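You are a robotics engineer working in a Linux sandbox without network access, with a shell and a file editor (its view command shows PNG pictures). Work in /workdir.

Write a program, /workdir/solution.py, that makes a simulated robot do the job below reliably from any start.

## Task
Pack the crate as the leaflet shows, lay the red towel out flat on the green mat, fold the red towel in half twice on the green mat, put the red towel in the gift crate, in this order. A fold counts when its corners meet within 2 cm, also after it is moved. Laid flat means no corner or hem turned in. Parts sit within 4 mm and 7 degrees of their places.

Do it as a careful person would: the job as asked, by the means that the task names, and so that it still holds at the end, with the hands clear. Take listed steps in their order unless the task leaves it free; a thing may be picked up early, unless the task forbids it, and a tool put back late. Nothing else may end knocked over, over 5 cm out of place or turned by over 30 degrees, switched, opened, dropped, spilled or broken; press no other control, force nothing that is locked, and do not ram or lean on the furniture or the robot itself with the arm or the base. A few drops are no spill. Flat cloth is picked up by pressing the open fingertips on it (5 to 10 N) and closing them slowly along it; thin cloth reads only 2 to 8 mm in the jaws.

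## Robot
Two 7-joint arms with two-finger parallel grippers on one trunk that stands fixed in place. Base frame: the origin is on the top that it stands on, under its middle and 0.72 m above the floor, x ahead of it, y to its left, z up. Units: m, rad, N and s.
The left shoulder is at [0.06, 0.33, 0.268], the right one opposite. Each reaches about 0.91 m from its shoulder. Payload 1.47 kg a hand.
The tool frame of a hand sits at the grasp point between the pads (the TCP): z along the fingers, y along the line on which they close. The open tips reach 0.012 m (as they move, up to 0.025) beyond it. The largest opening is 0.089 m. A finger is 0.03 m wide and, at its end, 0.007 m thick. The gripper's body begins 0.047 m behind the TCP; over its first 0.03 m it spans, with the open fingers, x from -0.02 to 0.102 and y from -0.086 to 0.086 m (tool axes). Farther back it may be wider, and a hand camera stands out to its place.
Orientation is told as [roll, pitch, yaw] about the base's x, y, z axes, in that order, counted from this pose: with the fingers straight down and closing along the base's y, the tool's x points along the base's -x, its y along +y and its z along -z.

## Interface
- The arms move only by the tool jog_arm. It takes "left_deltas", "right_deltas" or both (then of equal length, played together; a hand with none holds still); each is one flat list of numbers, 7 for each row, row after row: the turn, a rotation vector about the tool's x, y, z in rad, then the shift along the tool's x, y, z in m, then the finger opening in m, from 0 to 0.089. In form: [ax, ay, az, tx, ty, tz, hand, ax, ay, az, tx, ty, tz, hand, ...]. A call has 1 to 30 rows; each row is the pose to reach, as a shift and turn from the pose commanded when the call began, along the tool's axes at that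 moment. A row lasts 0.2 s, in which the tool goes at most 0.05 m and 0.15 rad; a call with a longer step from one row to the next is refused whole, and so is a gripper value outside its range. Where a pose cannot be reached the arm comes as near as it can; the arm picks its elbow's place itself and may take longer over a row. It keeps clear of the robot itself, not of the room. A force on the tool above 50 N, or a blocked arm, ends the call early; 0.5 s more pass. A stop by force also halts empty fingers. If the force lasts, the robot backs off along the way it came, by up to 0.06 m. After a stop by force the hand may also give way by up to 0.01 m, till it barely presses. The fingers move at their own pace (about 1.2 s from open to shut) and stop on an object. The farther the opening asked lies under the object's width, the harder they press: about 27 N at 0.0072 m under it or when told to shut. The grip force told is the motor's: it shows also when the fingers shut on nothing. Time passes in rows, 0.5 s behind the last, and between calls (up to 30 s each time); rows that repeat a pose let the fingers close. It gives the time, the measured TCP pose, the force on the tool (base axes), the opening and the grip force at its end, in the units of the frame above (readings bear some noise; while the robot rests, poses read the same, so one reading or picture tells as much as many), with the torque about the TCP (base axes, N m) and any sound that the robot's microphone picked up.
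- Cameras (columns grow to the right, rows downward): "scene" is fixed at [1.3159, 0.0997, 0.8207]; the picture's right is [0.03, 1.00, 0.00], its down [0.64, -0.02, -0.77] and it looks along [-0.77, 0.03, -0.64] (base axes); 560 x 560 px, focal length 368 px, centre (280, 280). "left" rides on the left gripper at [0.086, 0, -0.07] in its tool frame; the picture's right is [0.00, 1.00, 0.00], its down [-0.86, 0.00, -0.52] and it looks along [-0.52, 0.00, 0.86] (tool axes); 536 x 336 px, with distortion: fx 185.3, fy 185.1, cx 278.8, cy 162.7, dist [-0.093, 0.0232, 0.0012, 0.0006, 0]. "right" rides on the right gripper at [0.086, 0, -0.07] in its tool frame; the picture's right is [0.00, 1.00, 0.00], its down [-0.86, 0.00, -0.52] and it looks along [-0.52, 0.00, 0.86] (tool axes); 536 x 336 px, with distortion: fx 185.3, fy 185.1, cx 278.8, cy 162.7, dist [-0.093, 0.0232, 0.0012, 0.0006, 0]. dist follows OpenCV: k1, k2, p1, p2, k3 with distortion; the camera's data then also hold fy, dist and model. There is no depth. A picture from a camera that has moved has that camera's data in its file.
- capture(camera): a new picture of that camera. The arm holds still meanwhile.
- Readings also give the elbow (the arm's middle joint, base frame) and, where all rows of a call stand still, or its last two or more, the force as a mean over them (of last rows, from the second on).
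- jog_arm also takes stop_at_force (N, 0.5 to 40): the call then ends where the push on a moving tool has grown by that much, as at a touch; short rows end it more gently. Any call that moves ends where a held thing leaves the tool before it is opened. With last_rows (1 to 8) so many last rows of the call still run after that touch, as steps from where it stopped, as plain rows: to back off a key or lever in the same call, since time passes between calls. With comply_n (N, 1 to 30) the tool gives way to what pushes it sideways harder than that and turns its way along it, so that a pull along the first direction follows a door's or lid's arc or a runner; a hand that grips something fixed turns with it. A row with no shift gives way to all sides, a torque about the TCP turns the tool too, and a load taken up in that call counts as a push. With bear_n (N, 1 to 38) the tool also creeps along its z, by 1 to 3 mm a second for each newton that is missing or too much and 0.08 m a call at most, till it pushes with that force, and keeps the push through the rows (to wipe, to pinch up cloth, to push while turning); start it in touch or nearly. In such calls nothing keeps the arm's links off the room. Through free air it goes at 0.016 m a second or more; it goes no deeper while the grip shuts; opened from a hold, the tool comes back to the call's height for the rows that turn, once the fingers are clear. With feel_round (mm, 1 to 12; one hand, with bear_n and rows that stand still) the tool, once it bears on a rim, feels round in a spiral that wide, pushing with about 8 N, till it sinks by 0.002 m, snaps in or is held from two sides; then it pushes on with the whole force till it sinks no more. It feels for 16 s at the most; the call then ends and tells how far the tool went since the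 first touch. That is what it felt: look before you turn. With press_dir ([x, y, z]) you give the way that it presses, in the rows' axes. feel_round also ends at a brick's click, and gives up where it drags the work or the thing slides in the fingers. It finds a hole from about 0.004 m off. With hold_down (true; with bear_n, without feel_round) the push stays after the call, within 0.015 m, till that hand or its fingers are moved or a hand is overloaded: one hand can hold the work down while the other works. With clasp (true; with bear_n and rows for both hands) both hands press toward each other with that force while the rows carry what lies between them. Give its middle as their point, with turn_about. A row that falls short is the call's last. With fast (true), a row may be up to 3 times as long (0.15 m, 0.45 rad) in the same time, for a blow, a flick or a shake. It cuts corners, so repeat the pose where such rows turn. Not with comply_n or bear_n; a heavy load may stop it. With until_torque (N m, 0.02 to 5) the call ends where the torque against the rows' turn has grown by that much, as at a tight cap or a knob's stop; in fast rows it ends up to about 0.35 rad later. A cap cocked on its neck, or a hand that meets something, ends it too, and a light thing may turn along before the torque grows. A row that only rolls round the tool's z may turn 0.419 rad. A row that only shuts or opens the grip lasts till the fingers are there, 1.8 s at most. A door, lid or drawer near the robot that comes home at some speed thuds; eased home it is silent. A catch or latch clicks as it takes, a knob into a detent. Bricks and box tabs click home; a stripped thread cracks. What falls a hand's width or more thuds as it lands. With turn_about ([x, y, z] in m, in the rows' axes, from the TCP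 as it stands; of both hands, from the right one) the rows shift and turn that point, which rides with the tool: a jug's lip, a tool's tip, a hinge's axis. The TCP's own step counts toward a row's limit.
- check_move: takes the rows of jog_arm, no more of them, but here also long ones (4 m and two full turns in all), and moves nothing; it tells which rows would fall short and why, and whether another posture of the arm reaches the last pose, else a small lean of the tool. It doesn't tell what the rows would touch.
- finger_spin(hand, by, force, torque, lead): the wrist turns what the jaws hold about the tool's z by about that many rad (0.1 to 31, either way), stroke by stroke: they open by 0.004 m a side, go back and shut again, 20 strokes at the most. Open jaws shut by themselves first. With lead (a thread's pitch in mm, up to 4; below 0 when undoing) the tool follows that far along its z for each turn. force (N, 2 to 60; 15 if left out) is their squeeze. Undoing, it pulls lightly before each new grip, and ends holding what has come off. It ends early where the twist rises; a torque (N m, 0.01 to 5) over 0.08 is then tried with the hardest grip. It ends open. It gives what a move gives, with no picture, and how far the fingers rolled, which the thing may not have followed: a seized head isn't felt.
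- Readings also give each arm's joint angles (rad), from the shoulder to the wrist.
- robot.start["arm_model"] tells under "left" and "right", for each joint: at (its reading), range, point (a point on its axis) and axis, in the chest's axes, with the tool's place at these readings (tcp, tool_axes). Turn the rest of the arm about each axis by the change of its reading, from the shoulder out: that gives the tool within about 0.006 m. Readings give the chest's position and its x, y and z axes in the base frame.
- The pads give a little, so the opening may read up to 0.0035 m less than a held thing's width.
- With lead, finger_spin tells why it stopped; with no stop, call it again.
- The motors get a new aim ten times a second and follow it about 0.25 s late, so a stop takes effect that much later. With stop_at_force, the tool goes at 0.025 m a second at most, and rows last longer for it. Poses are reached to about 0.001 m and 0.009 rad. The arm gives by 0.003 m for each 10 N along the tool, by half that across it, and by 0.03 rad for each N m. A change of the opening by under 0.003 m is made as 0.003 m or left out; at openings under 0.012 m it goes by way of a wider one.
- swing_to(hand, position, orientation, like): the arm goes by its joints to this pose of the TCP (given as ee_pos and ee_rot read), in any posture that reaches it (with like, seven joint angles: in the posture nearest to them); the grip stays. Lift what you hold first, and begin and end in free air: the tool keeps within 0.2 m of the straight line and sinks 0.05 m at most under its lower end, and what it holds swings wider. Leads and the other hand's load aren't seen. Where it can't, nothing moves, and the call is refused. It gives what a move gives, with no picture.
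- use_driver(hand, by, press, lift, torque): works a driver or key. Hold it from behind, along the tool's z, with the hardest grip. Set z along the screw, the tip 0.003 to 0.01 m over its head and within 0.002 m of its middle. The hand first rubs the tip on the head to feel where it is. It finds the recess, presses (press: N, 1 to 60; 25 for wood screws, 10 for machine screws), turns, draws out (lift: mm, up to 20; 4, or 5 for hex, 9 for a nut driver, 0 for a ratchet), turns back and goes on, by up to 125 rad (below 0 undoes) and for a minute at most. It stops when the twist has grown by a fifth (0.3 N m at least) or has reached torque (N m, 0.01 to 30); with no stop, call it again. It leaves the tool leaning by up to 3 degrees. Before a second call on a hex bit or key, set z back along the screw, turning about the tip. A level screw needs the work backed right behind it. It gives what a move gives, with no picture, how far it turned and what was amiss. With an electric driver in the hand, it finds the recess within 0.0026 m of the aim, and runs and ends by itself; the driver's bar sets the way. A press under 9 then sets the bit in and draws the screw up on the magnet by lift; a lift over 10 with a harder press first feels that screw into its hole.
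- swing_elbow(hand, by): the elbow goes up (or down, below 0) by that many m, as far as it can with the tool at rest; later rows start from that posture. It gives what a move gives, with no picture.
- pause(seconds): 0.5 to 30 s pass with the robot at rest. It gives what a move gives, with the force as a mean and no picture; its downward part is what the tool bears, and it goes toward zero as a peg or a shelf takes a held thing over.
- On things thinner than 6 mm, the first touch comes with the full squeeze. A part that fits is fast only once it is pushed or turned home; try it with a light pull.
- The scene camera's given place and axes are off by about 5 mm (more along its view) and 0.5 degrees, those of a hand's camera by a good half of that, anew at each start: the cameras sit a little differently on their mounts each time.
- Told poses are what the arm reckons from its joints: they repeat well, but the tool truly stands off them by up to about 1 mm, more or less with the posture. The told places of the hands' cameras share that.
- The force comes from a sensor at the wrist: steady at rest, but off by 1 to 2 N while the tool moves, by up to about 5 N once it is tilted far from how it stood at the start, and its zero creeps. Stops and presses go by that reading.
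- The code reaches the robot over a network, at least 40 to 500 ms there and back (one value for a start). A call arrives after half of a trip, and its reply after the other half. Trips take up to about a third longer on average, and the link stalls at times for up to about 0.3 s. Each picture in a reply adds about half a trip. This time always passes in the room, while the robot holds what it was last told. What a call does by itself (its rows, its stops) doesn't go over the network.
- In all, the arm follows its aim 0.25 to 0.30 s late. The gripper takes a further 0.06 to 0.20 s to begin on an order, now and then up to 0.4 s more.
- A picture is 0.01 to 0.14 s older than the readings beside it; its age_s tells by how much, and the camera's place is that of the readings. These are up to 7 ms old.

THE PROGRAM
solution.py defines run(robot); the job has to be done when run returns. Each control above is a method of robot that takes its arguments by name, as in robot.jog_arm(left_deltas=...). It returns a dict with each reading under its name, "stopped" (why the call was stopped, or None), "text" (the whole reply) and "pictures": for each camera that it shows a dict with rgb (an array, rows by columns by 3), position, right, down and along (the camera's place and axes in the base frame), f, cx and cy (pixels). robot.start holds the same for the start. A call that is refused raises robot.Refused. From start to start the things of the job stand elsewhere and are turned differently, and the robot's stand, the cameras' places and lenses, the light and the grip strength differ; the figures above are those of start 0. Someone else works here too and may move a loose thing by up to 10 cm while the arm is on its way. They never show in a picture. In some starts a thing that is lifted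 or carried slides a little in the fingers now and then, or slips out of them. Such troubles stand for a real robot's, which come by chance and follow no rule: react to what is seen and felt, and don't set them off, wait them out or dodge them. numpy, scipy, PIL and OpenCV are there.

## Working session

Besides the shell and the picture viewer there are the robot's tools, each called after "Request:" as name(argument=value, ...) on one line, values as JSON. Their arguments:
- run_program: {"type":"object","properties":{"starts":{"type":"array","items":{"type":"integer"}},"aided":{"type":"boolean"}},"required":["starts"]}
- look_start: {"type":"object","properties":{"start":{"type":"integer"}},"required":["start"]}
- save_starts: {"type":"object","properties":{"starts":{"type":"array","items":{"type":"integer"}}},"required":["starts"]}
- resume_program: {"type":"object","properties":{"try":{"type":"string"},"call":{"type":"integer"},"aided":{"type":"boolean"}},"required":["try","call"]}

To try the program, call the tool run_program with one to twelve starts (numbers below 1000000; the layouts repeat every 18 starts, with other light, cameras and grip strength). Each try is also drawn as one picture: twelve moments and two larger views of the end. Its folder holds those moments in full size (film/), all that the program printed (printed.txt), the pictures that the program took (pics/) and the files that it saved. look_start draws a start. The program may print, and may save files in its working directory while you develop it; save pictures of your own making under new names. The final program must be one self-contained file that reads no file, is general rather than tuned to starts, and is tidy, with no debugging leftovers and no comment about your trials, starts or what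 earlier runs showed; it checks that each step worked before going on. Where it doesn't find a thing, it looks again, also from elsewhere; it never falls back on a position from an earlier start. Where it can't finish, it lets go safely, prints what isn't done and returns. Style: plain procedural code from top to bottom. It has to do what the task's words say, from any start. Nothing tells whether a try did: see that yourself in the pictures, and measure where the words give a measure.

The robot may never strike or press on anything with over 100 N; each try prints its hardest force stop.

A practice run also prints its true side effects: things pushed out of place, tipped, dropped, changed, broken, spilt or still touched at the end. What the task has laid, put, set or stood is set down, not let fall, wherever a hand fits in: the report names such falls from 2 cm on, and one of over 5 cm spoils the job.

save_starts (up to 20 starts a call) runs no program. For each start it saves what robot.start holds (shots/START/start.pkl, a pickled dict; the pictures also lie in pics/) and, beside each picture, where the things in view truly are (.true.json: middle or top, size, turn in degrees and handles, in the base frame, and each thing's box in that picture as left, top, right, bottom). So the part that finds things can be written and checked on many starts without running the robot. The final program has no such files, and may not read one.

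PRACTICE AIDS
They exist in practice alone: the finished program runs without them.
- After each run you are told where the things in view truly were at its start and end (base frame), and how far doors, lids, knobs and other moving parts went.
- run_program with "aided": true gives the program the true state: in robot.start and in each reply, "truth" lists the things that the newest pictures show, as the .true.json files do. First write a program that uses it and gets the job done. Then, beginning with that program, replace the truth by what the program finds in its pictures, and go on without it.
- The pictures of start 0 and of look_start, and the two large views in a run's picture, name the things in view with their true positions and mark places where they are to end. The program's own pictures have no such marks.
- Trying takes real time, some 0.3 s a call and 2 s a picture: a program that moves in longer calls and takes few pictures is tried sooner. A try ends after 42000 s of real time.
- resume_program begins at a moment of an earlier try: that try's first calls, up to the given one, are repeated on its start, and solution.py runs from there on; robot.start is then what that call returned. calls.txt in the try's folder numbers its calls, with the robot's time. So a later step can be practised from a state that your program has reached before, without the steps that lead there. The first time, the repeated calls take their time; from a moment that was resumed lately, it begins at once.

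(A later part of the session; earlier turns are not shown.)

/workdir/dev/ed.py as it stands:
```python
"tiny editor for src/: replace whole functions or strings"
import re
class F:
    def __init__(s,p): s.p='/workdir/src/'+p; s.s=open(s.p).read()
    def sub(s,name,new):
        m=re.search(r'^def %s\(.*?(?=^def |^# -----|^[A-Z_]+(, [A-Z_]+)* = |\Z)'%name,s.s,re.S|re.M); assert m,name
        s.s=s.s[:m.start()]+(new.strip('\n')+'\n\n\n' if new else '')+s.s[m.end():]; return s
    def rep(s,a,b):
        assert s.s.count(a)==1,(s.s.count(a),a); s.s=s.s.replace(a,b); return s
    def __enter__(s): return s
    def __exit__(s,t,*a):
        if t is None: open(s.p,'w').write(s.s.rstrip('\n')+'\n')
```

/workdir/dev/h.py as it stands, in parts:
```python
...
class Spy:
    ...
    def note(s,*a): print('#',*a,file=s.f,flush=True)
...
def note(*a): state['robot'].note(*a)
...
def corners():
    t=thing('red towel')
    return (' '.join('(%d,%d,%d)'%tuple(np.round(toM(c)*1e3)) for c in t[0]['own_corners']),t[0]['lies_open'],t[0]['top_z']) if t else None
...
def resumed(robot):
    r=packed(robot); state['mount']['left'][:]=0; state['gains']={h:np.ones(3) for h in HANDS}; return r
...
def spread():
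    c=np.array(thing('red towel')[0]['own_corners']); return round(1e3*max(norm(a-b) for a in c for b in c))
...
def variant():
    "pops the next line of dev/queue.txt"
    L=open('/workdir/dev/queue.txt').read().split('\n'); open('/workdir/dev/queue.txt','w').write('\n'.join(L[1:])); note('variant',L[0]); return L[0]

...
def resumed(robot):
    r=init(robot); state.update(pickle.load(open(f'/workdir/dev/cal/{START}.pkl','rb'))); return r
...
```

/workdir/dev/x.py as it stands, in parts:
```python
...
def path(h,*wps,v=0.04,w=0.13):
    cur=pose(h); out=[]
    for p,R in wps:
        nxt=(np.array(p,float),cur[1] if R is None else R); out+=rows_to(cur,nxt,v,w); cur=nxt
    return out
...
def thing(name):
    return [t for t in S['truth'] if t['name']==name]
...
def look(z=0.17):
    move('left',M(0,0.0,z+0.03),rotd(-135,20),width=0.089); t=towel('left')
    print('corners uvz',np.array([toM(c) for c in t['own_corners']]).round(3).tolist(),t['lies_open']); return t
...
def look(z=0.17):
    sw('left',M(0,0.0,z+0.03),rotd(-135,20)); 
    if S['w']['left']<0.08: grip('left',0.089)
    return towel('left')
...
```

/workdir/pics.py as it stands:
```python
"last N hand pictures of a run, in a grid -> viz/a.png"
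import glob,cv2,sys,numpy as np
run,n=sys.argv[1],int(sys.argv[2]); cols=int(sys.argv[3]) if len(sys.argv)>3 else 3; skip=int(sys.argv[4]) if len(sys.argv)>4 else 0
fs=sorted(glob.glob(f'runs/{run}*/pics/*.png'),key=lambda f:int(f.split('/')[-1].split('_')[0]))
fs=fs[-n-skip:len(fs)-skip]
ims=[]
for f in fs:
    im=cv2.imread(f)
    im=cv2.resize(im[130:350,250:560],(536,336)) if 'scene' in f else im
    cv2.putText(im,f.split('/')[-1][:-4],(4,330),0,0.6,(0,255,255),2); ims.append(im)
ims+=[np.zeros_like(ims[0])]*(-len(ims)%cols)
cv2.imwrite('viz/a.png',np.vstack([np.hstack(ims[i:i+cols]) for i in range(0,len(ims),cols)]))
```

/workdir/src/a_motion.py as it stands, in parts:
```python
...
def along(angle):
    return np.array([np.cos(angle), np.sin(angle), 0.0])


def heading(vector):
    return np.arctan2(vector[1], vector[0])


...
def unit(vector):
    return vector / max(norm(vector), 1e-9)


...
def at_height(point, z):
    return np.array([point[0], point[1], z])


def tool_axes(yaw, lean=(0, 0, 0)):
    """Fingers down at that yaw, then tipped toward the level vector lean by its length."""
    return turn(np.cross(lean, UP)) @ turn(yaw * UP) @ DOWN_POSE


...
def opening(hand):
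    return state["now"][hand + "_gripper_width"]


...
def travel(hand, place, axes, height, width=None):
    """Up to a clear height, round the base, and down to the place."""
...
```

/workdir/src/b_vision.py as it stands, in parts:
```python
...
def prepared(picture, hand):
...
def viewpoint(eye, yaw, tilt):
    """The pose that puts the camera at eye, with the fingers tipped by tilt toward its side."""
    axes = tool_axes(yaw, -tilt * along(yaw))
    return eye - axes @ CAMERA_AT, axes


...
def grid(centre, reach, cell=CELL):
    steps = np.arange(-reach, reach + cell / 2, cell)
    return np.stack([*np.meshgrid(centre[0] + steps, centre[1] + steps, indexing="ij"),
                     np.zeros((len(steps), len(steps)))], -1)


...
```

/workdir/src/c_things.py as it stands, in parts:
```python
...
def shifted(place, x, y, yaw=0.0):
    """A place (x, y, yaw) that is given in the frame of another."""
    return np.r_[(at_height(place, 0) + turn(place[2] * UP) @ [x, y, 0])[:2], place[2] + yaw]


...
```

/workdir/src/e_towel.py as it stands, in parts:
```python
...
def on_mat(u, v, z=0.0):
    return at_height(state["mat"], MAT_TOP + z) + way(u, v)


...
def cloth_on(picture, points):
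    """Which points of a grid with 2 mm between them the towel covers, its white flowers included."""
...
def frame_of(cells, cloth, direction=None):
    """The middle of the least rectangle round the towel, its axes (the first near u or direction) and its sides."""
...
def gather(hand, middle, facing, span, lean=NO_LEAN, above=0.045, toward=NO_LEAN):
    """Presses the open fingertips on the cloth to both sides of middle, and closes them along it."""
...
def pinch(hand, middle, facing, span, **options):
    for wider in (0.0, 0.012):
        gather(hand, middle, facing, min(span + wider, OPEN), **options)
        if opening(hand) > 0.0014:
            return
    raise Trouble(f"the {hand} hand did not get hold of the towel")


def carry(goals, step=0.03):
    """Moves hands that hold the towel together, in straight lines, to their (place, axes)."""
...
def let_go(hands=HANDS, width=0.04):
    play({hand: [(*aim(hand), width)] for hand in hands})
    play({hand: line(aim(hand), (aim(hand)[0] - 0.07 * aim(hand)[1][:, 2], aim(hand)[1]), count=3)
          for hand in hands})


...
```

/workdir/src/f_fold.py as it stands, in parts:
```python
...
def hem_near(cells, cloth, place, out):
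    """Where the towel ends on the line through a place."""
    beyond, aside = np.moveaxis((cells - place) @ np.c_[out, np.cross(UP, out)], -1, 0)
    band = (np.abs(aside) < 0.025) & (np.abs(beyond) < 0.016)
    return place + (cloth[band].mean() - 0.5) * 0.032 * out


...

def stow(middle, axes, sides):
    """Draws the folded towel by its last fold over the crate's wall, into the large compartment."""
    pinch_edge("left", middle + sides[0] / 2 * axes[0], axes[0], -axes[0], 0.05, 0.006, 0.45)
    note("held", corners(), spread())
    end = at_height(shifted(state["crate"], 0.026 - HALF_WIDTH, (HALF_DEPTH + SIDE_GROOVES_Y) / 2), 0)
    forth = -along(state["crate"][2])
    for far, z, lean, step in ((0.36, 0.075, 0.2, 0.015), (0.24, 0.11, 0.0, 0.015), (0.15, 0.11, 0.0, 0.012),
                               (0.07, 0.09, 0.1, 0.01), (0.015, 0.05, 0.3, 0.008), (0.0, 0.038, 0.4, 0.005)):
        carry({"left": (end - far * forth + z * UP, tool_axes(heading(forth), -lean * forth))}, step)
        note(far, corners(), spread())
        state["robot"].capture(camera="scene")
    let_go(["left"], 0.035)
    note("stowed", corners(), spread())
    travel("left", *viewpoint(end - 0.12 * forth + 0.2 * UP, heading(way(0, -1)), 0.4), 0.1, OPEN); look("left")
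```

Request:
resume_program(try="100_start13", call=290, aided=true)

```text
start 13: the program ran to its end; ended at 565 s after 15 calls; force stops 0; side effects: gc towel is still touched; picture: runs/103_start13/film.png
truly, at the start (base frame, m): long divider middle [0.544, 0.056, 0.031], turned -135.0 degrees; short divider middle [0.47, 0.067, 0.031], turned -135.0 degrees; short divider middle [0.428, 0.11, 0.031], turned -135.0 degrees; greeting board middle [0.527, 0.166, 0.049], turned 135.0 degrees; tea tin middle [0.661, 0.059, 0.035], turned -73.0 degrees; candle tin middle [0.694, 0.203, 0.031], turned -126.0 degrees; cocoa tin middle [0.61, 0.27, 0.033], turned -108.0 degrees; red towel middle [0.269, 0.386, 0.025], its own corners [[0.279, 0.375, 0.004], [0.181, 0.463, 0.009], [0.311, 0.311, 0.047], [0.346, 0.314, 0.004]], 20% lying open; green mat top [0.29, 0.368, 0.003], turned 135.0 degrees; gift crate leaflet middle [0.409, -0.148, 0.133], turned 136.0 degrees
truly, at the end (base frame, m): long divider middle [0.544, 0.056, 0.031], turned -135.0 degrees; short divider middle [0.47, 0.067, 0.031], turned -135.0 degrees; short divider middle [0.428, 0.11, 0.031], turned -135.0 degrees; greeting board middle [0.527, 0.166, 0.049], turned 135.0 degrees; tea tin middle [0.661, 0.059, 0.035], turned -73.0 degrees; candle tin middle [0.694, 0.203, 0.031], turned -126.0 degrees; cocoa tin middle [0.61, 0.27, 0.033], turned -108.0 degrees; red towel middle [0.211, 0.52, 0.026], its own corners [[0.302, 0.478, 0.004], [0.311, 0.485, 0.01], [0.314, 0.478, 0.006], [0.313, 0.475, 0.005]], 21% lying open; green mat top [0.29, 0.368, 0.003], turned 135.0 degrees; gift crate top [0.064, 0.686, 0.005], turned 135.0 degrees; gift crate middle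 [0.032, 0.654, 0.021], turned 135.0 degrees; gift crate leaflet middle [0.409, -0.148, 0.133], turned 136.0 degrees
```

Request:
resume_program(try="100_start13", call=290, aided=true)

```text
start 13: the program ran to its end; ended at 566 s after 16 calls; force stops 0; side effects: gc towel is still touched; picture: runs/104_start13/film.png
truly, at the start (base frame, m): long divider middle [0.544, 0.056, 0.031], turned -135.0 degrees; short divider middle [0.47, 0.067, 0.031], turned -135.0 degrees; short divider middle [0.428, 0.11, 0.031], turned -135.0 degrees; greeting board middle [0.527, 0.166, 0.049], turned 135.0 degrees; tea tin middle [0.661, 0.059, 0.035], turned -73.0 degrees; candle tin middle [0.694, 0.203, 0.031], turned -126.0 degrees; cocoa tin middle [0.61, 0.27, 0.033], turned -108.0 degrees; red towel middle [0.269, 0.386, 0.025], its own corners [[0.279, 0.375, 0.004], [0.181, 0.463, 0.009], [0.311, 0.311, 0.047], [0.346, 0.314, 0.004]], 20% lying open; green mat top [0.29, 0.368, 0.003], turned 135.0 degrees; gift crate leaflet middle [0.409, -0.148, 0.133], turned 136.0 degrees
truly, at the end (base frame, m): long divider middle [0.544, 0.056, 0.031], turned -135.0 degrees; short divider middle [0.47, 0.067, 0.031], turned -135.0 degrees; short divider middle [0.428, 0.11, 0.031], turned -135.0 degrees; greeting board middle [0.527, 0.166, 0.049], turned 135.0 degrees; tea tin middle [0.661, 0.059, 0.035], turned -73.0 degrees; candle tin middle [0.694, 0.203, 0.031], turned -126.0 degrees; cocoa tin middle [0.61, 0.27, 0.033], turned -108.0 degrees; red towel middle [0.215, 0.525, 0.03], its own corners [[0.295, 0.468, 0.004], [0.306, 0.472, 0.009], [0.305, 0.464, 0.006], [0.303, 0.462, 0.005]], 20% lying open; green mat top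 [0.29, 0.368, 0.003], turned 135.0 degrees; gift crate top [0.064, 0.686, 0.005], turned 135.0 degrees; gift crate middle [0.032, 0.654, 0.021], turned 135.0 degrees; gift crate leaflet middle [0.409, -0.148, 0.133], turned 136.0 degrees
```

```bash
cd /workdir; for r in 103 104; do grep '^#' runs/${r}_start13/log.txt | cut -c1-200; done; python pics.py 103 3; cp viz/a.png viz/b.png; python pics.py 104 3; python -c "
import cv2,numpy as np
cv2.imwrite('viz/a.png',np.vstack([cv2.imread('viz/b.png'),cv2.imread('viz/a.png')]))"
```

```text
# crest (33,7,0) (27,8,0)
# variant gather('left',seen-0.015*far,-out,0.05,toward=far); note('held',rel()); look('left'); drag(0.1,False)
# gathered left (25,-7,0) 0.002 28.1
# held ('(-148,88,1) (0,10,6) (-7,8,3) (-8,7,2)', 11)
# 0.36 ('(-67,73,1) (-2,11,6) (-8,6,3) (-10,3,2)', 12)
# 0.24 ('(69,86,1) (-1,11,7) (-8,8,3) (-10,6,2)', 13)
# crest (33,7,0) (27,8,0)
# variant gather('left',seen-0.035*far-0.005*out,-out,0.075,toward=far); note('held',rel()); look('left'); drag(0.1,False)
# gathered left (16,-26,0) 0.0044 28.4
# held ('(-148,86,1) (1,11,6) (-6,8,3) (-8,6,2)', 12)
# 0.36 ('(-66,59,1) (-4,11,6) (-9,4,3) (-10,0,2)', 13)
# 0.24 ('(67,74,1) (-4,11,6) (-10,4,3) (-10,1,2)', 13)
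```

View /workdir/viz/a.png

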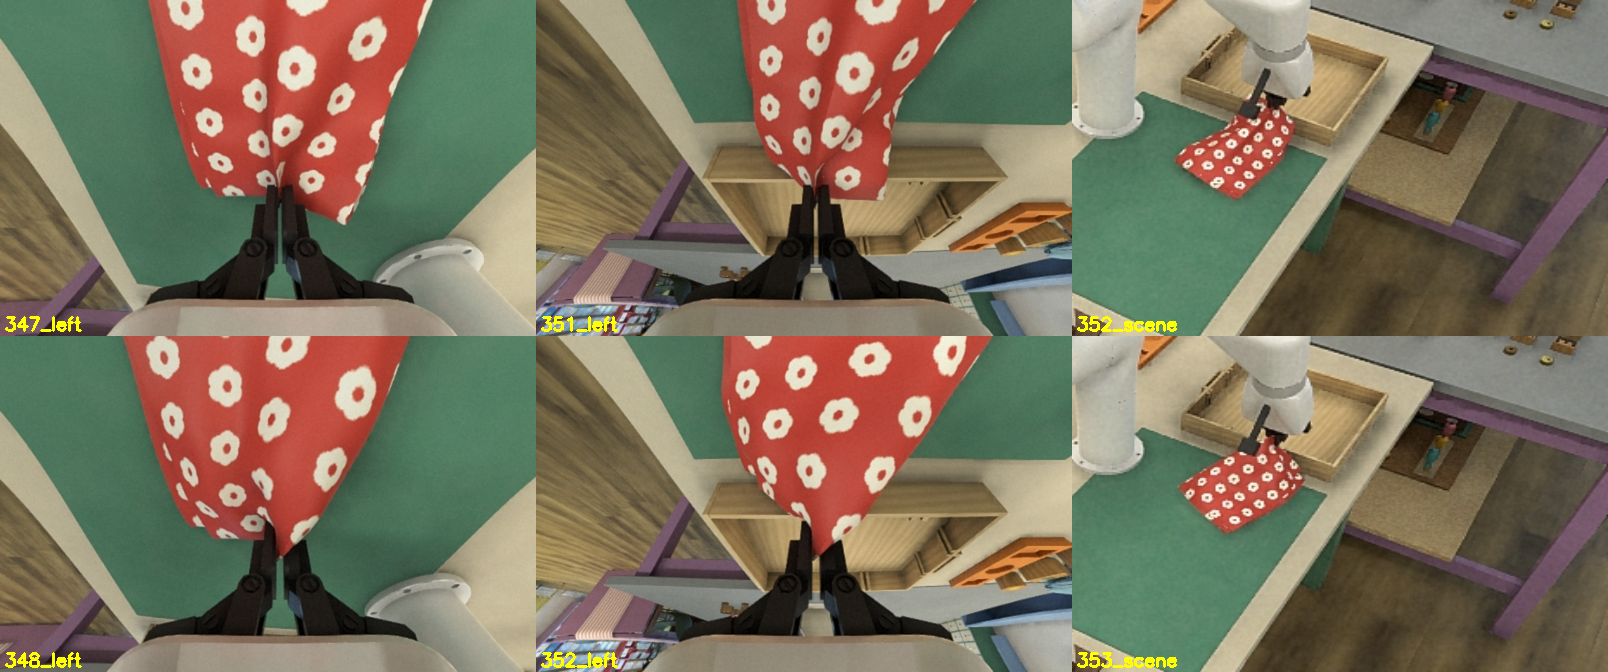

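```bash
cd /workdir && python - <<'E'
import sys; sys.path.insert(0,'dev')
from ed import F
with F('f_fold.py') as f:
    f.sub('stow','''def stow(middle, axes, sides):
    """Draws the folded towel by its last fold over the crate's wall, into the large compartment.

    Only the finger on the closed side moves in the pinch, which leaves the corners on the open side as they lie.
    """
    out, across = axes
    fold = middle + sides[0] / 2 * out
    travel("left", *viewpoint(at_height(fold, 0.17), heading(-out), 0.2), 0.1, OPEN)
    cells = grid(fold, 0.05, MAP_CELL) + (MAT_TOP + 0.008) * UP
    fold = hem_near(cells, cloth_on(look("left"), cells), fold, out)
    pinch("left", fold - 0.015 * across - 0.002 * out, -out, 0.052, toward=across)
    note("held", corners(), spread())
    forth = -along(state["crate"][2])
    for far, aside, z, lean, step in ((0.39, 0.01, 0.06, -0.1, 0.015), (0.26, 0.02, 0.095, -0.3, 0.015),
                                      (0.15, 0.01, 0.095, -0.3, 0.012), (0.08, 0.005, 0.06, -0.1, 0.01),
                                      (0.03, 0.0, 0.042, 0.1, 0.008), (0.0, 0.0, 0.038, 0.1, 0.005)):
        place = shifted(state["crate"], 0.024 + far - HALF_WIDTH, (HALF_DEPTH + SIDE_GROOVES_Y) / 2 + aside)
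        carry({"left": (at_height(place, z), tool_axes(heading(forth), -lean * forth))}, step)
        note(far, corners(), spread())
    let_go(["left"], 0.035)
    note("stowed", corners(), spread())
    travel("left", *viewpoint(at_height(place, 0.2) - 0.12 * forth, heading(way(0, -1)), 0.4), 0.1, OPEN); look("left")
''')
E
cat > solution.py <<'E'
import sys; sys.path.insert(0,'/workdir')
from dev.h import *
@guarded
def run(robot):
    r=resumed(robot)
    picture=prepared(robot.start['pictures']['left'],'left')
    cells=grid(on_mat(0,0.02),0.4,MAP_CELL)+(MAT_TOP+0.002)*UP
    stow(*frame_of(cells,cloth_on(picture,cells),way(.95,-.3)))
E
```

```text
(no output)
```

Request:
resume_program(try="100_start13", call=290, aided=true)

```text
start 13: the program ran to its end; ended at 592 s after 24 calls; force stops 0; side effects: none; picture: runs/105_start13/film.png
truly, at the start (base frame, m): long divider middle [0.544, 0.056, 0.031], turned -135.0 degrees; short divider middle [0.47, 0.067, 0.031], turned -135.0 degrees; short divider middle [0.428, 0.11, 0.031], turned -135.0 degrees; greeting board middle [0.527, 0.166, 0.049], turned 135.0 degrees; tea tin middle [0.661, 0.059, 0.035], turned -73.0 degrees; candle tin middle [0.694, 0.203, 0.031], turned -126.0 degrees; cocoa tin middle [0.61, 0.27, 0.033], turned -108.0 degrees; red towel middle [0.269, 0.386, 0.025], its own corners [[0.279, 0.375, 0.004], [0.181, 0.463, 0.009], [0.311, 0.311, 0.047], [0.346, 0.314, 0.004]], 20% lying open; green mat top [0.29, 0.368, 0.003], turned 135.0 degrees; gift crate leaflet middle [0.409, -0.148, 0.133], turned 136.0 degrees
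truly, at the end (base frame, m): long divider middle [0.544, 0.056, 0.031], turned -135.0 degrees; short divider middle [0.47, 0.067, 0.031], turned -135.0 degrees; short divider middle [0.428, 0.11, 0.031], turned -135.0 degrees; greeting board middle [0.527, 0.166, 0.049], turned 135.0 degrees; tea tin middle [0.661, 0.059, 0.035], turned -73.0 degrees; candle tin middle [0.694, 0.203, 0.031], turned -126.0 degrees; cocoa tin middle [0.61, 0.27, 0.033], turned -108.0 degrees; red towel middle [0.069, 0.685, 0.01], its own corners [[0.176, 0.658, 0.006], [0.17, 0.669, 0.011], [0.181, 0.651, 0.009], [0.185, 0.651, 0.008]], 26% lying open; green mat top [0.29, 0.368, 0.003], turned 135.0 degrees; gift crate top [0.064, 0.686, 0.005], turned 135.0 degrees; gift crate middle [0.032, 0.654, 0.021], turned 135.0 degrees; gift crate leaflet middle [0.409, -0.148, 0.133], turned 136.0 degrees
```

```bash
cd /workdir; for r in 105; do grep '^#' runs/${r}_start13/log.txt | cut -c1-200; done; python pics.py 105 2
```

```text
# gathered left (22,-7,0) 0.0024 10.8
# held ('(-148,89,1) (-144,98,6) (-155,97,4) (-157,95,3)', 0.23, 0.042) 13
# 0.39 ('(-98,78,1) (-96,88,7) (-107,83,4) (-109,81,3)', 0.23, 0.053) 15
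# 0.26 ('(52,112,1) (57,121,6) (45,117,4) (42,116,3)', 0.22, 0.083) 16
# 0.15 ('(160,120,1) (167,129,6) (153,126,4) (151,124,3)', 0.23, 0.083) 17
# 0.08 ('(240,128,16) (238,134,38) (232,130,18) (231,131,14)', 0.22, 0.055) 25
# 0.03 ('(269,121,24) (274,124,27) (269,119,42) (267,120,42)', 0.24, 0.045) 18
# 0.0 ('(286,124,3) (300,129,8) (278,122,6) (274,126,5)', 0.25, 0.037) 26
# stowed ('(286,124,3) (298,128,8) (277,123,6) (274,126,5)', 0.26, 0.037) 24
```

```bash
cd /workdir && cat > solution.py <<'E'
import sys; sys.path.insert(0,'/workdir')
from dev.h import *
def rel():
    c=np.array([toM(p) for p in thing('red towel')[0]['own_corners']])*1e3
    return ' '.join('(%d,%d,%d)'%tuple(p) for p in np.round(np.r_[c[:1],c[1:]-c[0]*[1,1,0]])), spread()
def drag(path):
    forth = -along(state["crate"][2])
    for far, aside, z, lean, step in path:
        place = shifted(state["crate"], 0.024 + far - HALF_WIDTH, (HALF_DEPTH + SIDE_GROOVES_Y) / 2 + aside)
        carry({"left": (at_height(place, z), tool_axes(heading(forth), -lean * forth))}, step)
        note(far, rel(), opening('left'))
        if 0<=far<0.1 and z>0.05: state['robot'].capture(camera='scene')
    let_go(["left"], 0.035)
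    note("stowed", rel())
    travel("left", *viewpoint(at_height(place, 0.2) - 0.12 * forth, heading(way(0, -1)), 0.4), 0.1, OPEN); look("left")
P1=((0.39, 0.015, 0.055, -0.1, 0.015), (0.26, 0.02, 0.085, -0.2, 0.015), (0.15, 0.015, 0.085, -0.2, 0.012), (0.06, 0.01, 0.075, -0.1, 0.01),
    (0.01, 0.005, 0.075, -0.1, 0.008), (-0.045, 0.0, 0.075, -0.1, 0.008), (0.0, 0.0, 0.07, 0.0, 0.008), (0.0, 0.0, 0.04, 0.1, 0.008))
@guarded
def run(robot):
    r=resumed(robot)
    seen=M(0.027,0.008); out=way(0.987,-0.16); far=np.cross(out,UP)
    exec(variant())
E
cat > dev/queue.txt <<'E'
gather('left',seen-0.035*far-0.005*out,-out,0.075,toward=far); note('held',rel()); drag(P1)
gather('left',seen-0.022*far,-out,0.06,toward=far); note('held',rel()); drag(P1)
E
```

```text
(no output)
```

Request:
resume_program(try="100_start13", call=290, aided=true)

```text
start 13: the program ran to its end; ended at 581 s after 25 calls; force stops 0; side effects: none; picture: runs/106_start13/film.png
truly, at the start (base frame, m): long divider middle [0.544, 0.056, 0.031], turned -135.0 degrees; short divider middle [0.47, 0.067, 0.031], turned -135.0 degrees; short divider middle [0.428, 0.11, 0.031], turned -135.0 degrees; greeting board middle [0.527, 0.166, 0.049], turned 135.0 degrees; tea tin middle [0.661, 0.059, 0.035], turned -73.0 degrees; candle tin middle [0.694, 0.203, 0.031], turned -126.0 degrees; cocoa tin middle [0.61, 0.27, 0.033], turned -108.0 degrees; red towel middle [0.269, 0.386, 0.025], its own corners [[0.279, 0.375, 0.004], [0.181, 0.463, 0.009], [0.311, 0.311, 0.047], [0.346, 0.314, 0.004]], 20% lying open; green mat top [0.29, 0.368, 0.003], turned 135.0 degrees; gift crate leaflet middle [0.409, -0.148, 0.133], turned 136.0 degrees
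truly, at the end (base frame, m): long divider middle [0.544, 0.056, 0.031], turned -135.0 degrees; short divider middle [0.47, 0.067, 0.031], turned -135.0 degrees; short divider middle [0.428, 0.11, 0.031], turned -135.0 degrees; greeting board middle [0.527, 0.166, 0.049], turned 135.0 degrees; tea tin middle [0.661, 0.059, 0.035], turned -73.0 degrees; candle tin middle [0.694, 0.203, 0.031], turned -126.0 degrees; cocoa tin middle [0.61, 0.27, 0.033], turned -108.0 degrees; red towel middle [0.055, 0.694, 0.019], its own corners [[0.13, 0.633, 0.006], [0.144, 0.637, 0.011], [0.14, 0.623, 0.01], [0.14, 0.617, 0.009]], 21% lying open; green mat top [0.29, 0.368, 0.003], turned 135.0 degrees; gift crate top [0.055, 0.697, 0.005], turned 137.0 degrees; gift crate middle [0.024, 0.665, 0.021], turned 137.0 degrees; gift crate leaflet middle [0.409, -0.148, 0.133], turned 136.0 degrees
```

Request:
resume_program(try="100_start13", call=290, aided=true)

```text
start 13: the program ran to its end; ended at 579 s after 25 calls; force stops 0; side effects: none; picture: runs/107_start13/film.png
truly, at the start (base frame, m): long divider middle [0.544, 0.056, 0.031], turned -135.0 degrees; short divider middle [0.47, 0.067, 0.031], turned -135.0 degrees; short divider middle [0.428, 0.11, 0.031], turned -135.0 degrees; greeting board middle [0.527, 0.166, 0.049], turned 135.0 degrees; tea tin middle [0.661, 0.059, 0.035], turned -73.0 degrees; candle tin middle [0.694, 0.203, 0.031], turned -126.0 degrees; cocoa tin middle [0.61, 0.27, 0.033], turned -108.0 degrees; red towel middle [0.269, 0.386, 0.025], its own corners [[0.279, 0.375, 0.004], [0.181, 0.463, 0.009], [0.311, 0.311, 0.047], [0.346, 0.314, 0.004]], 20% lying open; green mat top [0.29, 0.368, 0.003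], turned 135.0 degrees; gift crate leaflet middle [0.409, -0.148, 0.133], turned 136.0 degrees
truly, at the end (base frame, m): long divider middle [0.544, 0.056, 0.031], turned -135.0 degrees; short divider middle [0.47, 0.067, 0.031], turned -135.0 degrees; short divider middle [0.428, 0.11, 0.031], turned -135.0 degrees; greeting board middle [0.527, 0.166, 0.049], turned 135.0 degrees; tea tin middle [0.661, 0.059, 0.035], turned -73.0 degrees; candle tin middle [0.694, 0.203, 0.031], turned -126.0 degrees; cocoa tin middle [0.61, 0.27, 0.033], turned -108.0 degrees; red towel middle [0.037, 0.711, 0.015], its own corners [[0.136, 0.691, 0.007], [0.128, 0.701, 0.012], [0.144, 0.68, 0.01], [0.145, 0.68, 0.008]], 22% lying open; green mat top [0.29, 0.368, 0.003], turned 135.0 degrees; gift crate top [0.064, 0.686, 0.005], turned 135.0 degrees; gift crate middle [0.032, 0.654, 0.021], turned 135.0 degrees; gift crate leaflet middle [0.409, -0.148, 0.133], turned 136.0 degrees
```

```bash
cd /workdir; for r in 106 107; do grep '^#' runs/${r}_start13/log.txt | cut -c1-200; done; python pics.py 106 3; cp viz/a.png viz/b.png; python pics.py 107 3; python -c "
import cv2,numpy as np
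cv2.imwrite('viz/a.png',np.vstack([cv2.imread('viz/b.png'),cv2.imread('viz/a.png')]))"
```

```text
# variant gather('left',seen-0.035*far-0.005*out,-out,0.075,toward=far); note('held',rel()); drag(P1)
# gathered left (17,-26,0) 0.0052 12.8
# held ('(-148,87,1) (1,10,6) (-8,8,3) (-9,6,2)', 12)
# 0.39 ('(-97,47,1) (-6,10,5) (-11,2,3) (-11,-1,2)', 12) 0.0044
# 0.26 ('(41,74,1) (-4,11,6) (-9,4,3) (-11,1,2)', 13) 0.0044
# 0.15 ('(153,84,1) (-3,11,7) (-11,3,3) (-12,1,2)', 15) 0.0044
# 0.06 ('(236,102,30) (-7,13,38) (-14,1,27) (-18,-4,23)', 25) 0.0044
# 0.01 ('(288,81,3) (-5,13,8) (-13,1,7) (-20,-3,6)', 22) 0.0044
# -0.045 ('(344,79,3) (-5,13,8) (-14,1,7) (-21,-2,6)', 22) 0.0048
# 0.0 ('(308,76,3) (-7,13,8) (-14,0,7) (-21,-4,6)', 21) 0.0044
# 0.0 ('(301,74,3) (-8,12,8) (-14,0,7) (-18,-4,6)', 20) 0.0048
# stowed ('(301,74,3) (-7,13,8) (-14,0,7) (-18,-4,6)', 20)
# variant gather('left',seen-0.022*far,-out,0.06,toward=far); note('held',rel()); drag(P1)
# gathered left (24,-14,0) 0.002 27.8
# held ('(-148,89,1) (3,8,6) (-6,8,3) (-8,6,2)', 12)
# 0.39 ('(-105,73,1) (2,9,6) (-8,4,3) (-10,1,3)', 15) 0.002
# 0.26 ('(38,107,1) (4,8,6) (-7,6,4) (-9,4,3)', 15) 0.002
# 0.15 ('(148,118,1) (9,8,6) (-8,6,3) (-10,4,2)', 20) 0.002
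# 0.06 ('(239,140,32) (13,7,49) (-9,4,35) (-10,3,33)', 28) 0.002
# 0.01 ('(289,131,4) (11,1,9) (-12,-1,7) (-13,0,5)', 24) 0.002
# -0.045 ('(341,120,4) (13,2,9) (-12,-2,7) (-13,-1,5)', 27) 0.002
# 0.0 ('(339,120,4) (13,2,9) (-12,-2,7) (-13,-1,5)', 27) 0.002
# 0.0 ('(337,119,4) (12,2,9) (-13,-3,7) (-13,-2,5)', 26) 0.002
# stowed ('(337,120,4) (13,1,9) (-13,-2,7) (-14,-1,5)', 27)
```

View /workdir/viz/a.png

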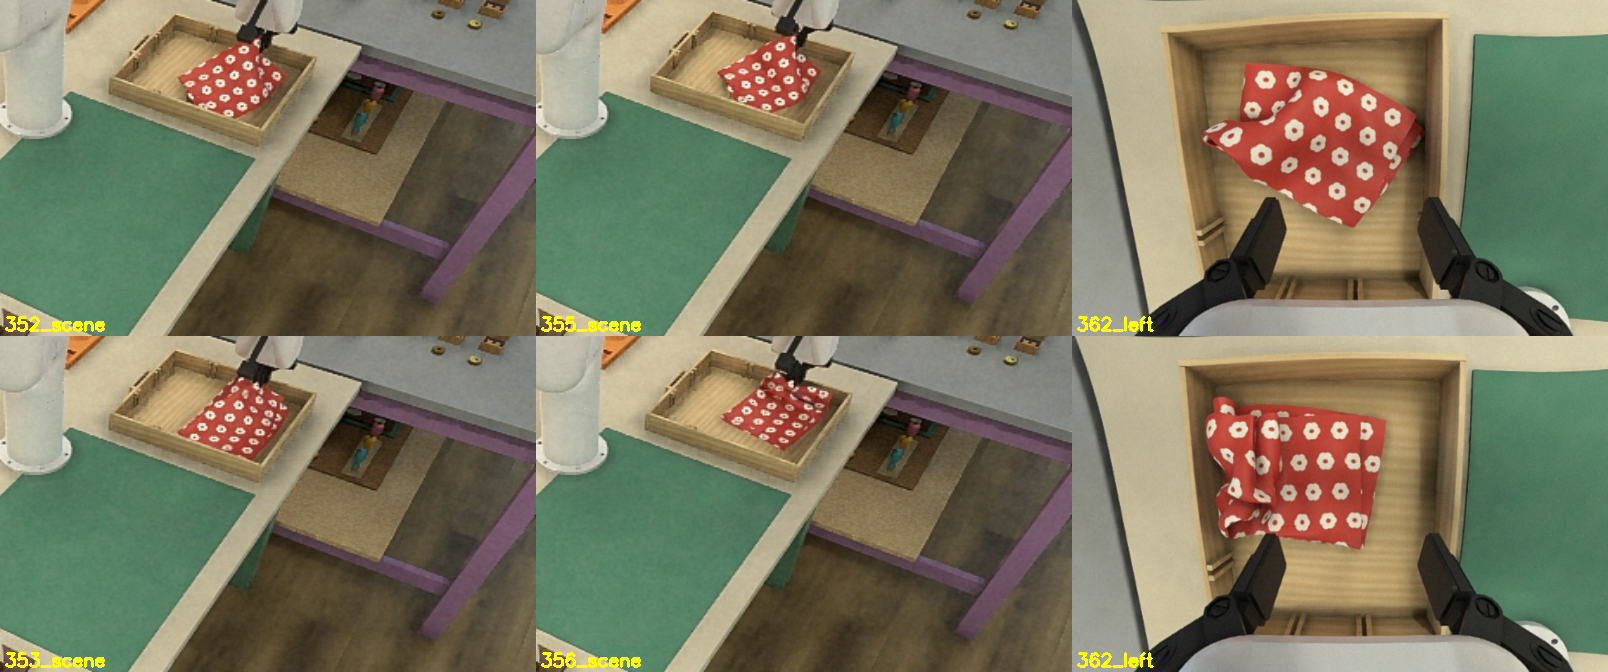

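```bash
cd /workdir && cat > solution.py <<'E'
import sys; sys.path.insert(0,'/workdir')
from dev.h import *
def rel():
    c=np.array([toM(p) for p in thing('red towel')[0]['own_corners']])*1e3
    return ' '.join('(%d,%d,%d)'%tuple(p) for p in np.round(np.r_[c[:1],c[1:]-c[0]*[1,1,0]])), spread()
def drag(path,more=0.0):
    for k,(u, v, z, yaw, lean, step) in enumerate(path):
        forth=way(np.cos(yaw+more),np.sin(yaw+more))
        carry({"left": (M(u,v,z-0.003), tool_axes(heading(forth), -lean * forth))}, step)
        note(u, rel(), opening('left'))
        if k in (2,4): state['robot'].capture(camera='scene')
    let_go(["left"], 0.022)
    note("stowed", rel())
    travel("left", *viewpoint(M(0.36,0.065,0.2), heading(way(0, -1)), 0.4), 0.1, OPEN); look("left")
P1=((0.10,0.05,0.06,0.2,-0.1,0.015),(0.21,0.045,0.10,0.15,-0.25,0.015),(0.32,0.045,0.10,0.15,-0.25,0.012),(0.41,0.06,0.085,0.3,-0.2,0.01),
    (0.46,0.09,0.06,0.6,0,0.008),(0.473,0.128,0.038,0.78,0.1,0.006))
@guarded
def run(robot):
    r=resumed(robot)
    seen=M(0.027,0.008); out=way(0.987,-0.16); far=np.cross(out,UP); B=seen+0.067*far; bis=unit(out+far)
    exec(variant())
E
cat > dev/queue.txt <<'E'
gather('left',B-0.028*bis,-bis,OPEN); note('held',rel()); look('left'); drag(P1)
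gather('left',B-0.018*far-0.01*out,-out,0.055,toward=-far); note('held',rel()); look('left'); drag(P1,-0.6)
E
```

```text
(no output)
```

Request:
resume_program(try="100_start13", call=290, aided=true)

```text
start 13: the program ran to its end; ended at 580 s after 22 calls; force stops 0; side effects: none; picture: runs/108_start13/film.png
truly, at the start (base frame, m): long divider middle [0.544, 0.056, 0.031], turned -135.0 degrees; short divider middle [0.47, 0.067, 0.031], turned -135.0 degrees; short divider middle [0.428, 0.11, 0.031], turned -135.0 degrees; greeting board middle [0.527, 0.166, 0.049], turned 135.0 degrees; tea tin middle [0.661, 0.059, 0.035], turned -73.0 degrees; candle tin middle [0.694, 0.203, 0.031], turned -126.0 degrees; cocoa tin middle [0.61, 0.27, 0.033], turned -108.0 degrees; red towel middle [0.269, 0.386, 0.025], its own corners [[0.279, 0.375, 0.004], [0.181, 0.463, 0.009], [0.311, 0.311, 0.047], [0.346, 0.314, 0.004]], 20% lying open; green mat top [0.29, 0.368, 0.003], turned 135.0 degrees; gift crate leaflet middle [0.409, -0.148, 0.133], turned 136.0 degrees
truly, at the end (base frame, m): long divider middle [0.544, 0.056, 0.031], turned -135.0 degrees; short divider middle [0.47, 0.067, 0.031], turned -135.0 degrees; short divider middle [0.428, 0.11, 0.031], turned -135.0 degrees; greeting board middle [0.527, 0.166, 0.049], turned 135.0 degrees; tea tin middle [0.661, 0.059, 0.035], turned -73.0 degrees; candle tin middle [0.694, 0.203, 0.031], turned -126.0 degrees; cocoa tin middle [0.61, 0.27, 0.033], turned -108.0 degrees; red towel middle [0.053, 0.721, 0.012], its own corners [[0.15, 0.682, 0.007], [0.16, 0.709, 0.01], [0.161, 0.707, 0.006], [0.16, 0.69, 0.009]], 24% lying open; green mat top [0.29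, 0.368, 0.003], turned 135.0 degrees; gift crate top [0.064, 0.686, 0.005], turned 135.0 degrees; gift crate middle [0.032, 0.654, 0.021], turned 135.0 degrees; gift crate leaflet middle [0.409, -0.148, 0.133], turned 136.0 degrees
```

Request:
resume_program(try="100_start13", call=290, aided=true)

```text
start 13: the program ran to its end; ended at 576 s after 22 calls; force stops 0; side effects: none; picture: runs/109_start13/film.png
truly, at the start (base frame, m): long divider middle [0.544, 0.056, 0.031], turned -135.0 degrees; short divider middle [0.47, 0.067, 0.031], turned -135.0 degrees; short divider middle [0.428, 0.11, 0.031], turned -135.0 degrees; greeting board middle [0.527, 0.166, 0.049], turned 135.0 degrees; tea tin middle [0.661, 0.059, 0.035], turned -73.0 degrees; candle tin middle [0.694, 0.203, 0.031], turned -126.0 degrees; cocoa tin middle [0.61, 0.27, 0.033], turned -108.0 degrees; red towel middle [0.269, 0.386, 0.025], its own corners [[0.279, 0.375, 0.004], [0.181, 0.463, 0.009], [0.311, 0.311, 0.047], [0.346, 0.314, 0.004]], 20% lying open; green mat top [0.29, 0.368, 0.003], turned 135.0 degrees; gift crate leaflet middle [0.409, -0.148, 0.133], turned 136.0 degrees
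truly, at the end (base frame, m): long divider middle [0.544, 0.056, 0.031], turned -135.0 degrees; short divider middle [0.47, 0.067, 0.031], turned -135.0 degrees; short divider middle [0.428, 0.11, 0.031], turned -135.0 degrees; greeting board middle [0.527, 0.166, 0.049], turned 135.0 degrees; tea tin middle [0.661, 0.059, 0.035], turned -73.0 degrees; candle tin middle [0.694, 0.203, 0.031], turned -126.0 degrees; cocoa tin middle [0.61, 0.27, 0.033], turned -108.0 degrees; red towel middle [0.072, 0.7, 0.009], its own corners [[0.172, 0.674, 0.006], [0.178, 0.682, 0.012], [0.184, 0.67, 0.007], [0.184, 0.665, 0.006]], 26% lying open; green mat top [0.29, 0.368, 0.003], turned 135.0 degrees; gift crate top [0.064, 0.686, 0.005], turned 135.0 degrees; gift crate middle [0.032, 0.654, 0.021], turned 135.0 degrees; gift crate leaflet middle [0.409, -0.148, 0.133], turned 136.0 degrees
```

```bash
cd /workdir && cat > two.sh <<'E'
#!/bin/bash
# two.sh n RUN... : notes and last n pictures of each run
n=$1; shift; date; i=0
for r in "$@"; do grep '^#' runs/${r}_start*/log.txt | cut -c1-170; python pics.py $r $n $n >/dev/null; cp viz/a.png viz/p$i.png; i=$((i+1)); done
python -c "
import cv2,numpy as np
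a=np.vstack([cv2.imread(f'viz/p{k}.png') for k in range($i)]); s=min(1,1600/a.shape[1])
cv2.imwrite('viz/a.png',cv2.resize(a,None,fx=s,fy=s,interpolation=cv2.INTER_AREA))"
E
chmod +x two.sh; ./two.sh 4 108 109
```

```text
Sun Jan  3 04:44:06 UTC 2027
# variant gather('left',B-0.028*bis,-bis,OPEN); note('held',rel()); look('left'); drag(P1)
# gathered left (15,58,0) 0.0048 28.8
# held ('(-122,100,1) (11,13,5) (11,14,1) (8,12,1)', 18)
# 0.1 ('(-22,114,1) (13,11,5) (13,12,1) (9,11,1)', 18) 0.0048
# 0.21 ('(116,115,1) (18,7,4) (16,11,1) (11,11,1)', 20) 0.0048
# 0.32 ('(223,119,2) (11,11,16) (13,13,10) (9,11,7)', 21) 0.0048
# 0.41 ('(297,120,5) (18,8,6) (17,13,3) (8,10,5)', 21) 0.0048
# 0.46 ('(325,123,3) (16,18,5) (11,19,3) (4,13,4)', 24) 0.0048
# 0.473 ('(327,124,3) (9,22,5) (6,21,3) (1,13,4)', 24) 0.0048
# stowed ('(321,123,4) (12,26,7) (10,25,3) (-1,13,6)', 29)
# variant gather('left',B-0.018*far-0.01*out,-out,0.055,toward=-far); note('held',rel()); look('left'); drag(P1,-0.6)
# gathered left (25,58,0) 0.0104 25.9
# held ('(-130,99,1) (1,14,6) (-4,13,2) (-6,11,2)', 15)
# 0.1 ('(-42,127,1) (3,13,5) (-4,12,2) (-6,11,1)', 14) 0.01
# 0.21 ('(93,132,1) (7,10,5) (-4,12,2) (-6,11,1)', 14) 0.01
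# 0.32 ('(202,132,1) (4,9,6) (-6,11,2) (-8,10,1)', 13) 0.01
# 0.41 ('(281,137,5) (6,5,10) (-7,10,14) (-11,7,13)', 18) 0.01
# 0.46 ('(298,136,3) (6,8,9) (-9,8,5) (-13,5,4)', 20) 0.0104
# 0.473 ('(300,133,3) (3,10,9) (-11,6,4) (-15,2,3)', 20) 0.0104
# stowed ('(300,133,3) (1,10,9) (-11,6,4) (-15,2,3)', 19)
```

View /workdir/viz/a.png

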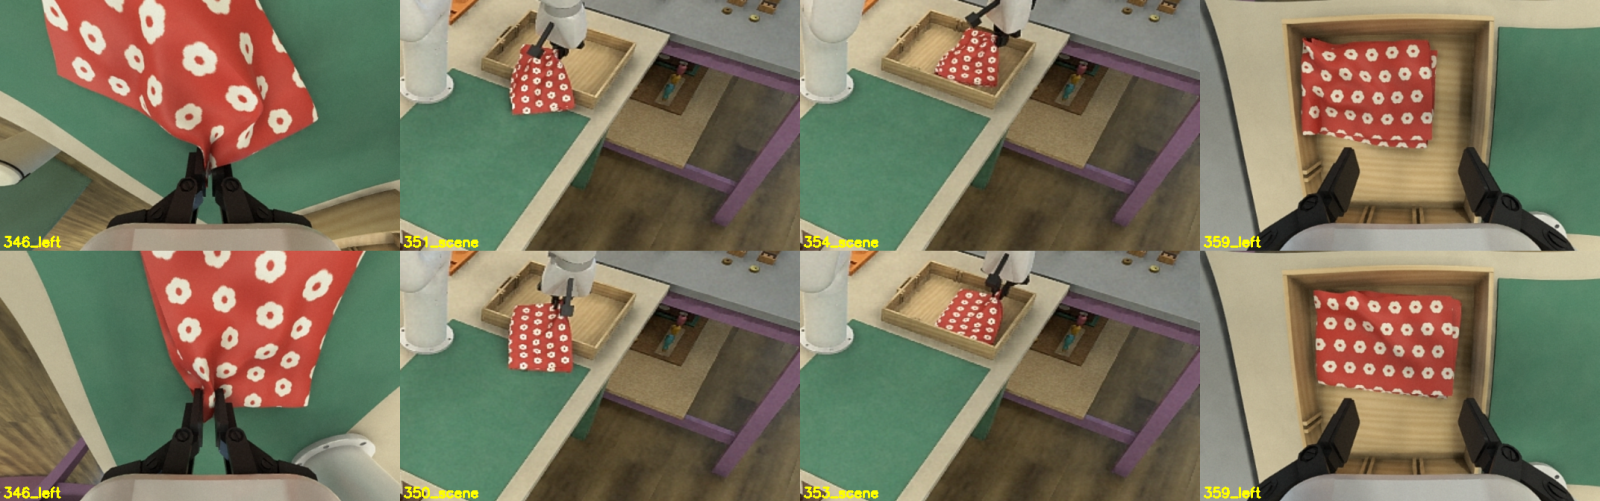

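```bash
cd /workdir && python - <<'E'
s=open('solution.py').read()
s=s.replace("@guarded","""P2=((0.10,0.05,0.055,0.0,0,0.015),(0.20,0.045,0.10,0.0,0,0.015),(0.30,0.045,0.10,0.0,0,0.012),(0.39,0.06,0.085,0.0,0,0.01),
    (0.445,0.09,0.06,0.0,0,0.008),(0.46,0.13,0.038,0.0,0,0.006))
P3=((0.20,0.045,0.10,0.15,-0.2,0.04),(0.32,0.05,0.11,0.15,-0.25,0.04),(0.455,0.085,0.07,0.4,0,0.035),(0.473,0.128,0.038,0.6,0.1,0.015))
@guarded""")
open('solution.py','w').write(s)
E
cat > dev/queue.txt <<'E'
gather('left',B-0.01*far-0.016*out,far,0.052,toward=-out); note('held',rel()); look('left'); drag(P2,-1.57)
gather('left',B-0.018*far-0.014*out,-out,0.055,toward=-far); note('held',rel()); look('left'); drag(P3,-0.4)
E
```

```text
(no output)
```

Request:
resume_program(try="100_start13", call=290, aided=true)

```text
start 13: the program ran to its end; ended at 573 s after 23 calls; force stops 0; side effects: none; picture: runs/110_start13/film.png
truly, at the start (base frame, m): long divider middle [0.544, 0.056, 0.031], turned -135.0 degrees; short divider middle [0.47, 0.067, 0.031], turned -135.0 degrees; short divider middle [0.428, 0.11, 0.031], turned -135.0 degrees; greeting board middle [0.527, 0.166, 0.049], turned 135.0 degrees; tea tin middle [0.661, 0.059, 0.035], turned -73.0 degrees; candle tin middle [0.694, 0.203, 0.031], turned -126.0 degrees; cocoa tin middle [0.61, 0.27, 0.033], turned -108.0 degrees; red towel middle [0.269, 0.386, 0.025], its own corners [[0.279, 0.375, 0.004], [0.181, 0.463, 0.009], [0.311, 0.311, 0.047], [0.346, 0.314, 0.004]], 20% lying open; green mat top [0.29, 0.368, 0.003], turned 135.0 degrees; gift crate leaflet middle [0.409, -0.148, 0.133], turned 136.0 degrees
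truly, at the end (base frame, m): long divider middle [0.544, 0.056, 0.031], turned -135.0 degrees; short divider middle [0.47, 0.067, 0.031], turned -135.0 degrees; short divider middle [0.428, 0.11, 0.031], turned -135.0 degrees; greeting board middle [0.527, 0.166, 0.049], turned 135.0 degrees; tea tin middle [0.661, 0.059, 0.035], turned -73.0 degrees; candle tin middle [0.694, 0.203, 0.031], turned -126.0 degrees; cocoa tin middle [0.61, 0.27, 0.033], turned -108.0 degrees; red towel middle [0.06, 0.685, 0.01], its own corners [[0.162, 0.639, 0.006], [0.161, 0.667, 0.01], [0.17, 0.645, 0.01], [0.169, 0.643, 0.008]], 26% lying open; green mat top [0.29, 0.368, 0.003], turned 135.0 degrees; gift crate top [0.064, 0.686, 0.005], turned 135.0 degrees; gift crate middle [0.032, 0.654, 0.021], turned 135.0 degrees; gift crate leaflet middle [0.409, -0.148, 0.133], turned 136.0 degrees
```

Request:
resume_program(try="100_start13", call=290, aided=true)

```text
start 13: the program ran to its end; ended at 570 s after 22 calls; force stops 0; side effects: none; picture: runs/111_start13/film.png
truly, at the start (base frame, m): long divider middle [0.544, 0.056, 0.031], turned -135.0 degrees; short divider middle [0.47, 0.067, 0.031], turned -135.0 degrees; short divider middle [0.428, 0.11, 0.031], turned -135.0 degrees; greeting board middle [0.527, 0.166, 0.049], turned 135.0 degrees; tea tin middle [0.661, 0.059, 0.035], turned -73.0 degrees; candle tin middle [0.694, 0.203, 0.031], turned -126.0 degrees; cocoa tin middle [0.61, 0.27, 0.033], turned -108.0 degrees; red towel middle [0.269, 0.386, 0.025], its own corners [[0.279, 0.375, 0.004], [0.181, 0.463, 0.009], [0.311, 0.311, 0.047], [0.346, 0.314, 0.004]], 20% lying open; green mat top [0.29, 0.368, 0.003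], turned 135.0 degrees; gift crate leaflet middle [0.409, -0.148, 0.133], turned 136.0 degrees
truly, at the end (base frame, m): long divider middle [0.544, 0.056, 0.031], turned -135.0 degrees; short divider middle [0.47, 0.067, 0.031], turned -135.0 degrees; short divider middle [0.428, 0.11, 0.031], turned -135.0 degrees; greeting board middle [0.527, 0.166, 0.049], turned 135.0 degrees; tea tin middle [0.661, 0.059, 0.035], turned -73.0 degrees; candle tin middle [0.694, 0.203, 0.031], turned -126.0 degrees; cocoa tin middle [0.61, 0.27, 0.033], turned -108.0 degrees; red towel middle [0.073, 0.702, 0.009], its own corners [[0.177, 0.67, 0.006], [0.176, 0.695, 0.01], [0.185, 0.673, 0.009], [0.185, 0.667, 0.009]], 26% lying open; green mat top [0.29, 0.368, 0.003], turned 135.0 degrees; gift crate top [0.064, 0.686, 0.005], turned 135.0 degrees; gift crate middle [0.032, 0.654, 0.021], turned 135.0 degrees; gift crate leaflet middle [0.409, -0.148, 0.133], turned 136.0 degrees
```

```bash
cd /workdir && ./two.sh 4 110 111
```

```text
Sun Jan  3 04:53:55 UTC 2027
# variant gather('left',B-0.01*far-0.016*out,far,0.052,toward=-out); note('held',rel()); look('left'); drag(P2,-1.57)
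# gathered left (20,67,0) 0.0064 22.0
# held ('(-148,89,1) (-4,9,5) (-6,9,3) (-8,7,2)', 11)
# 0.1 ('(-63,94,2) (30,13,4) (6,13,4) (4,11,3)', 32) 0.0064
# 0.2 ('(56,84,1) (29,12,3) (5,12,3) (3,11,3)', 31) 0.0064
# 0.3 ('(149,80,1) (30,13,4) (6,13,3) (3,11,2)', 32) 0.0064
# 0.39 ('(243,83,9) (8,16,47) (-10,11,23) (-11,10,20)', 42) 0.0064
# 0.445 ('(274,98,4) (25,15,7) (1,9,7) (-1,8,6)', 29) 0.0064
# 0.46 ('(282,101,3) (21,19,7) (-1,9,7) (-2,8,5)', 28) 0.0064
# stowed ('(282,101,3) (21,19,7) (-1,10,7) (-2,8,5)', 28)
# variant gather('left',B-0.018*far-0.014*out,-out,0.055,toward=-far); note('held',rel()); look('left'); drag(P3,-0.4)
# gathered left (21,59,0) 0.012 20.5
# held ('(-146,91,1) (9,15,5) (0,13,3) (-3,11,2)', 18)
# 0.2 ('(64,122,1) (19,9,7) (1,11,3) (-1,10,2)', 22) 0.012
# 0.32 ('(190,128,1) (21,8,7) (3,11,3) (-1,11,2)', 23) 0.012
# 0.455 ('(293,141,3) (24,11,7) (-1,8,6) (-6,5,6)', 31) 0.0124
# 0.473 ('(293,134,3) (19,18,7) (-4,8,6) (-8,4,6)', 30) 0.0124
# stowed ('(293,134,3) (18,17,7) (-4,8,6) (-8,4,6)', 29)
```

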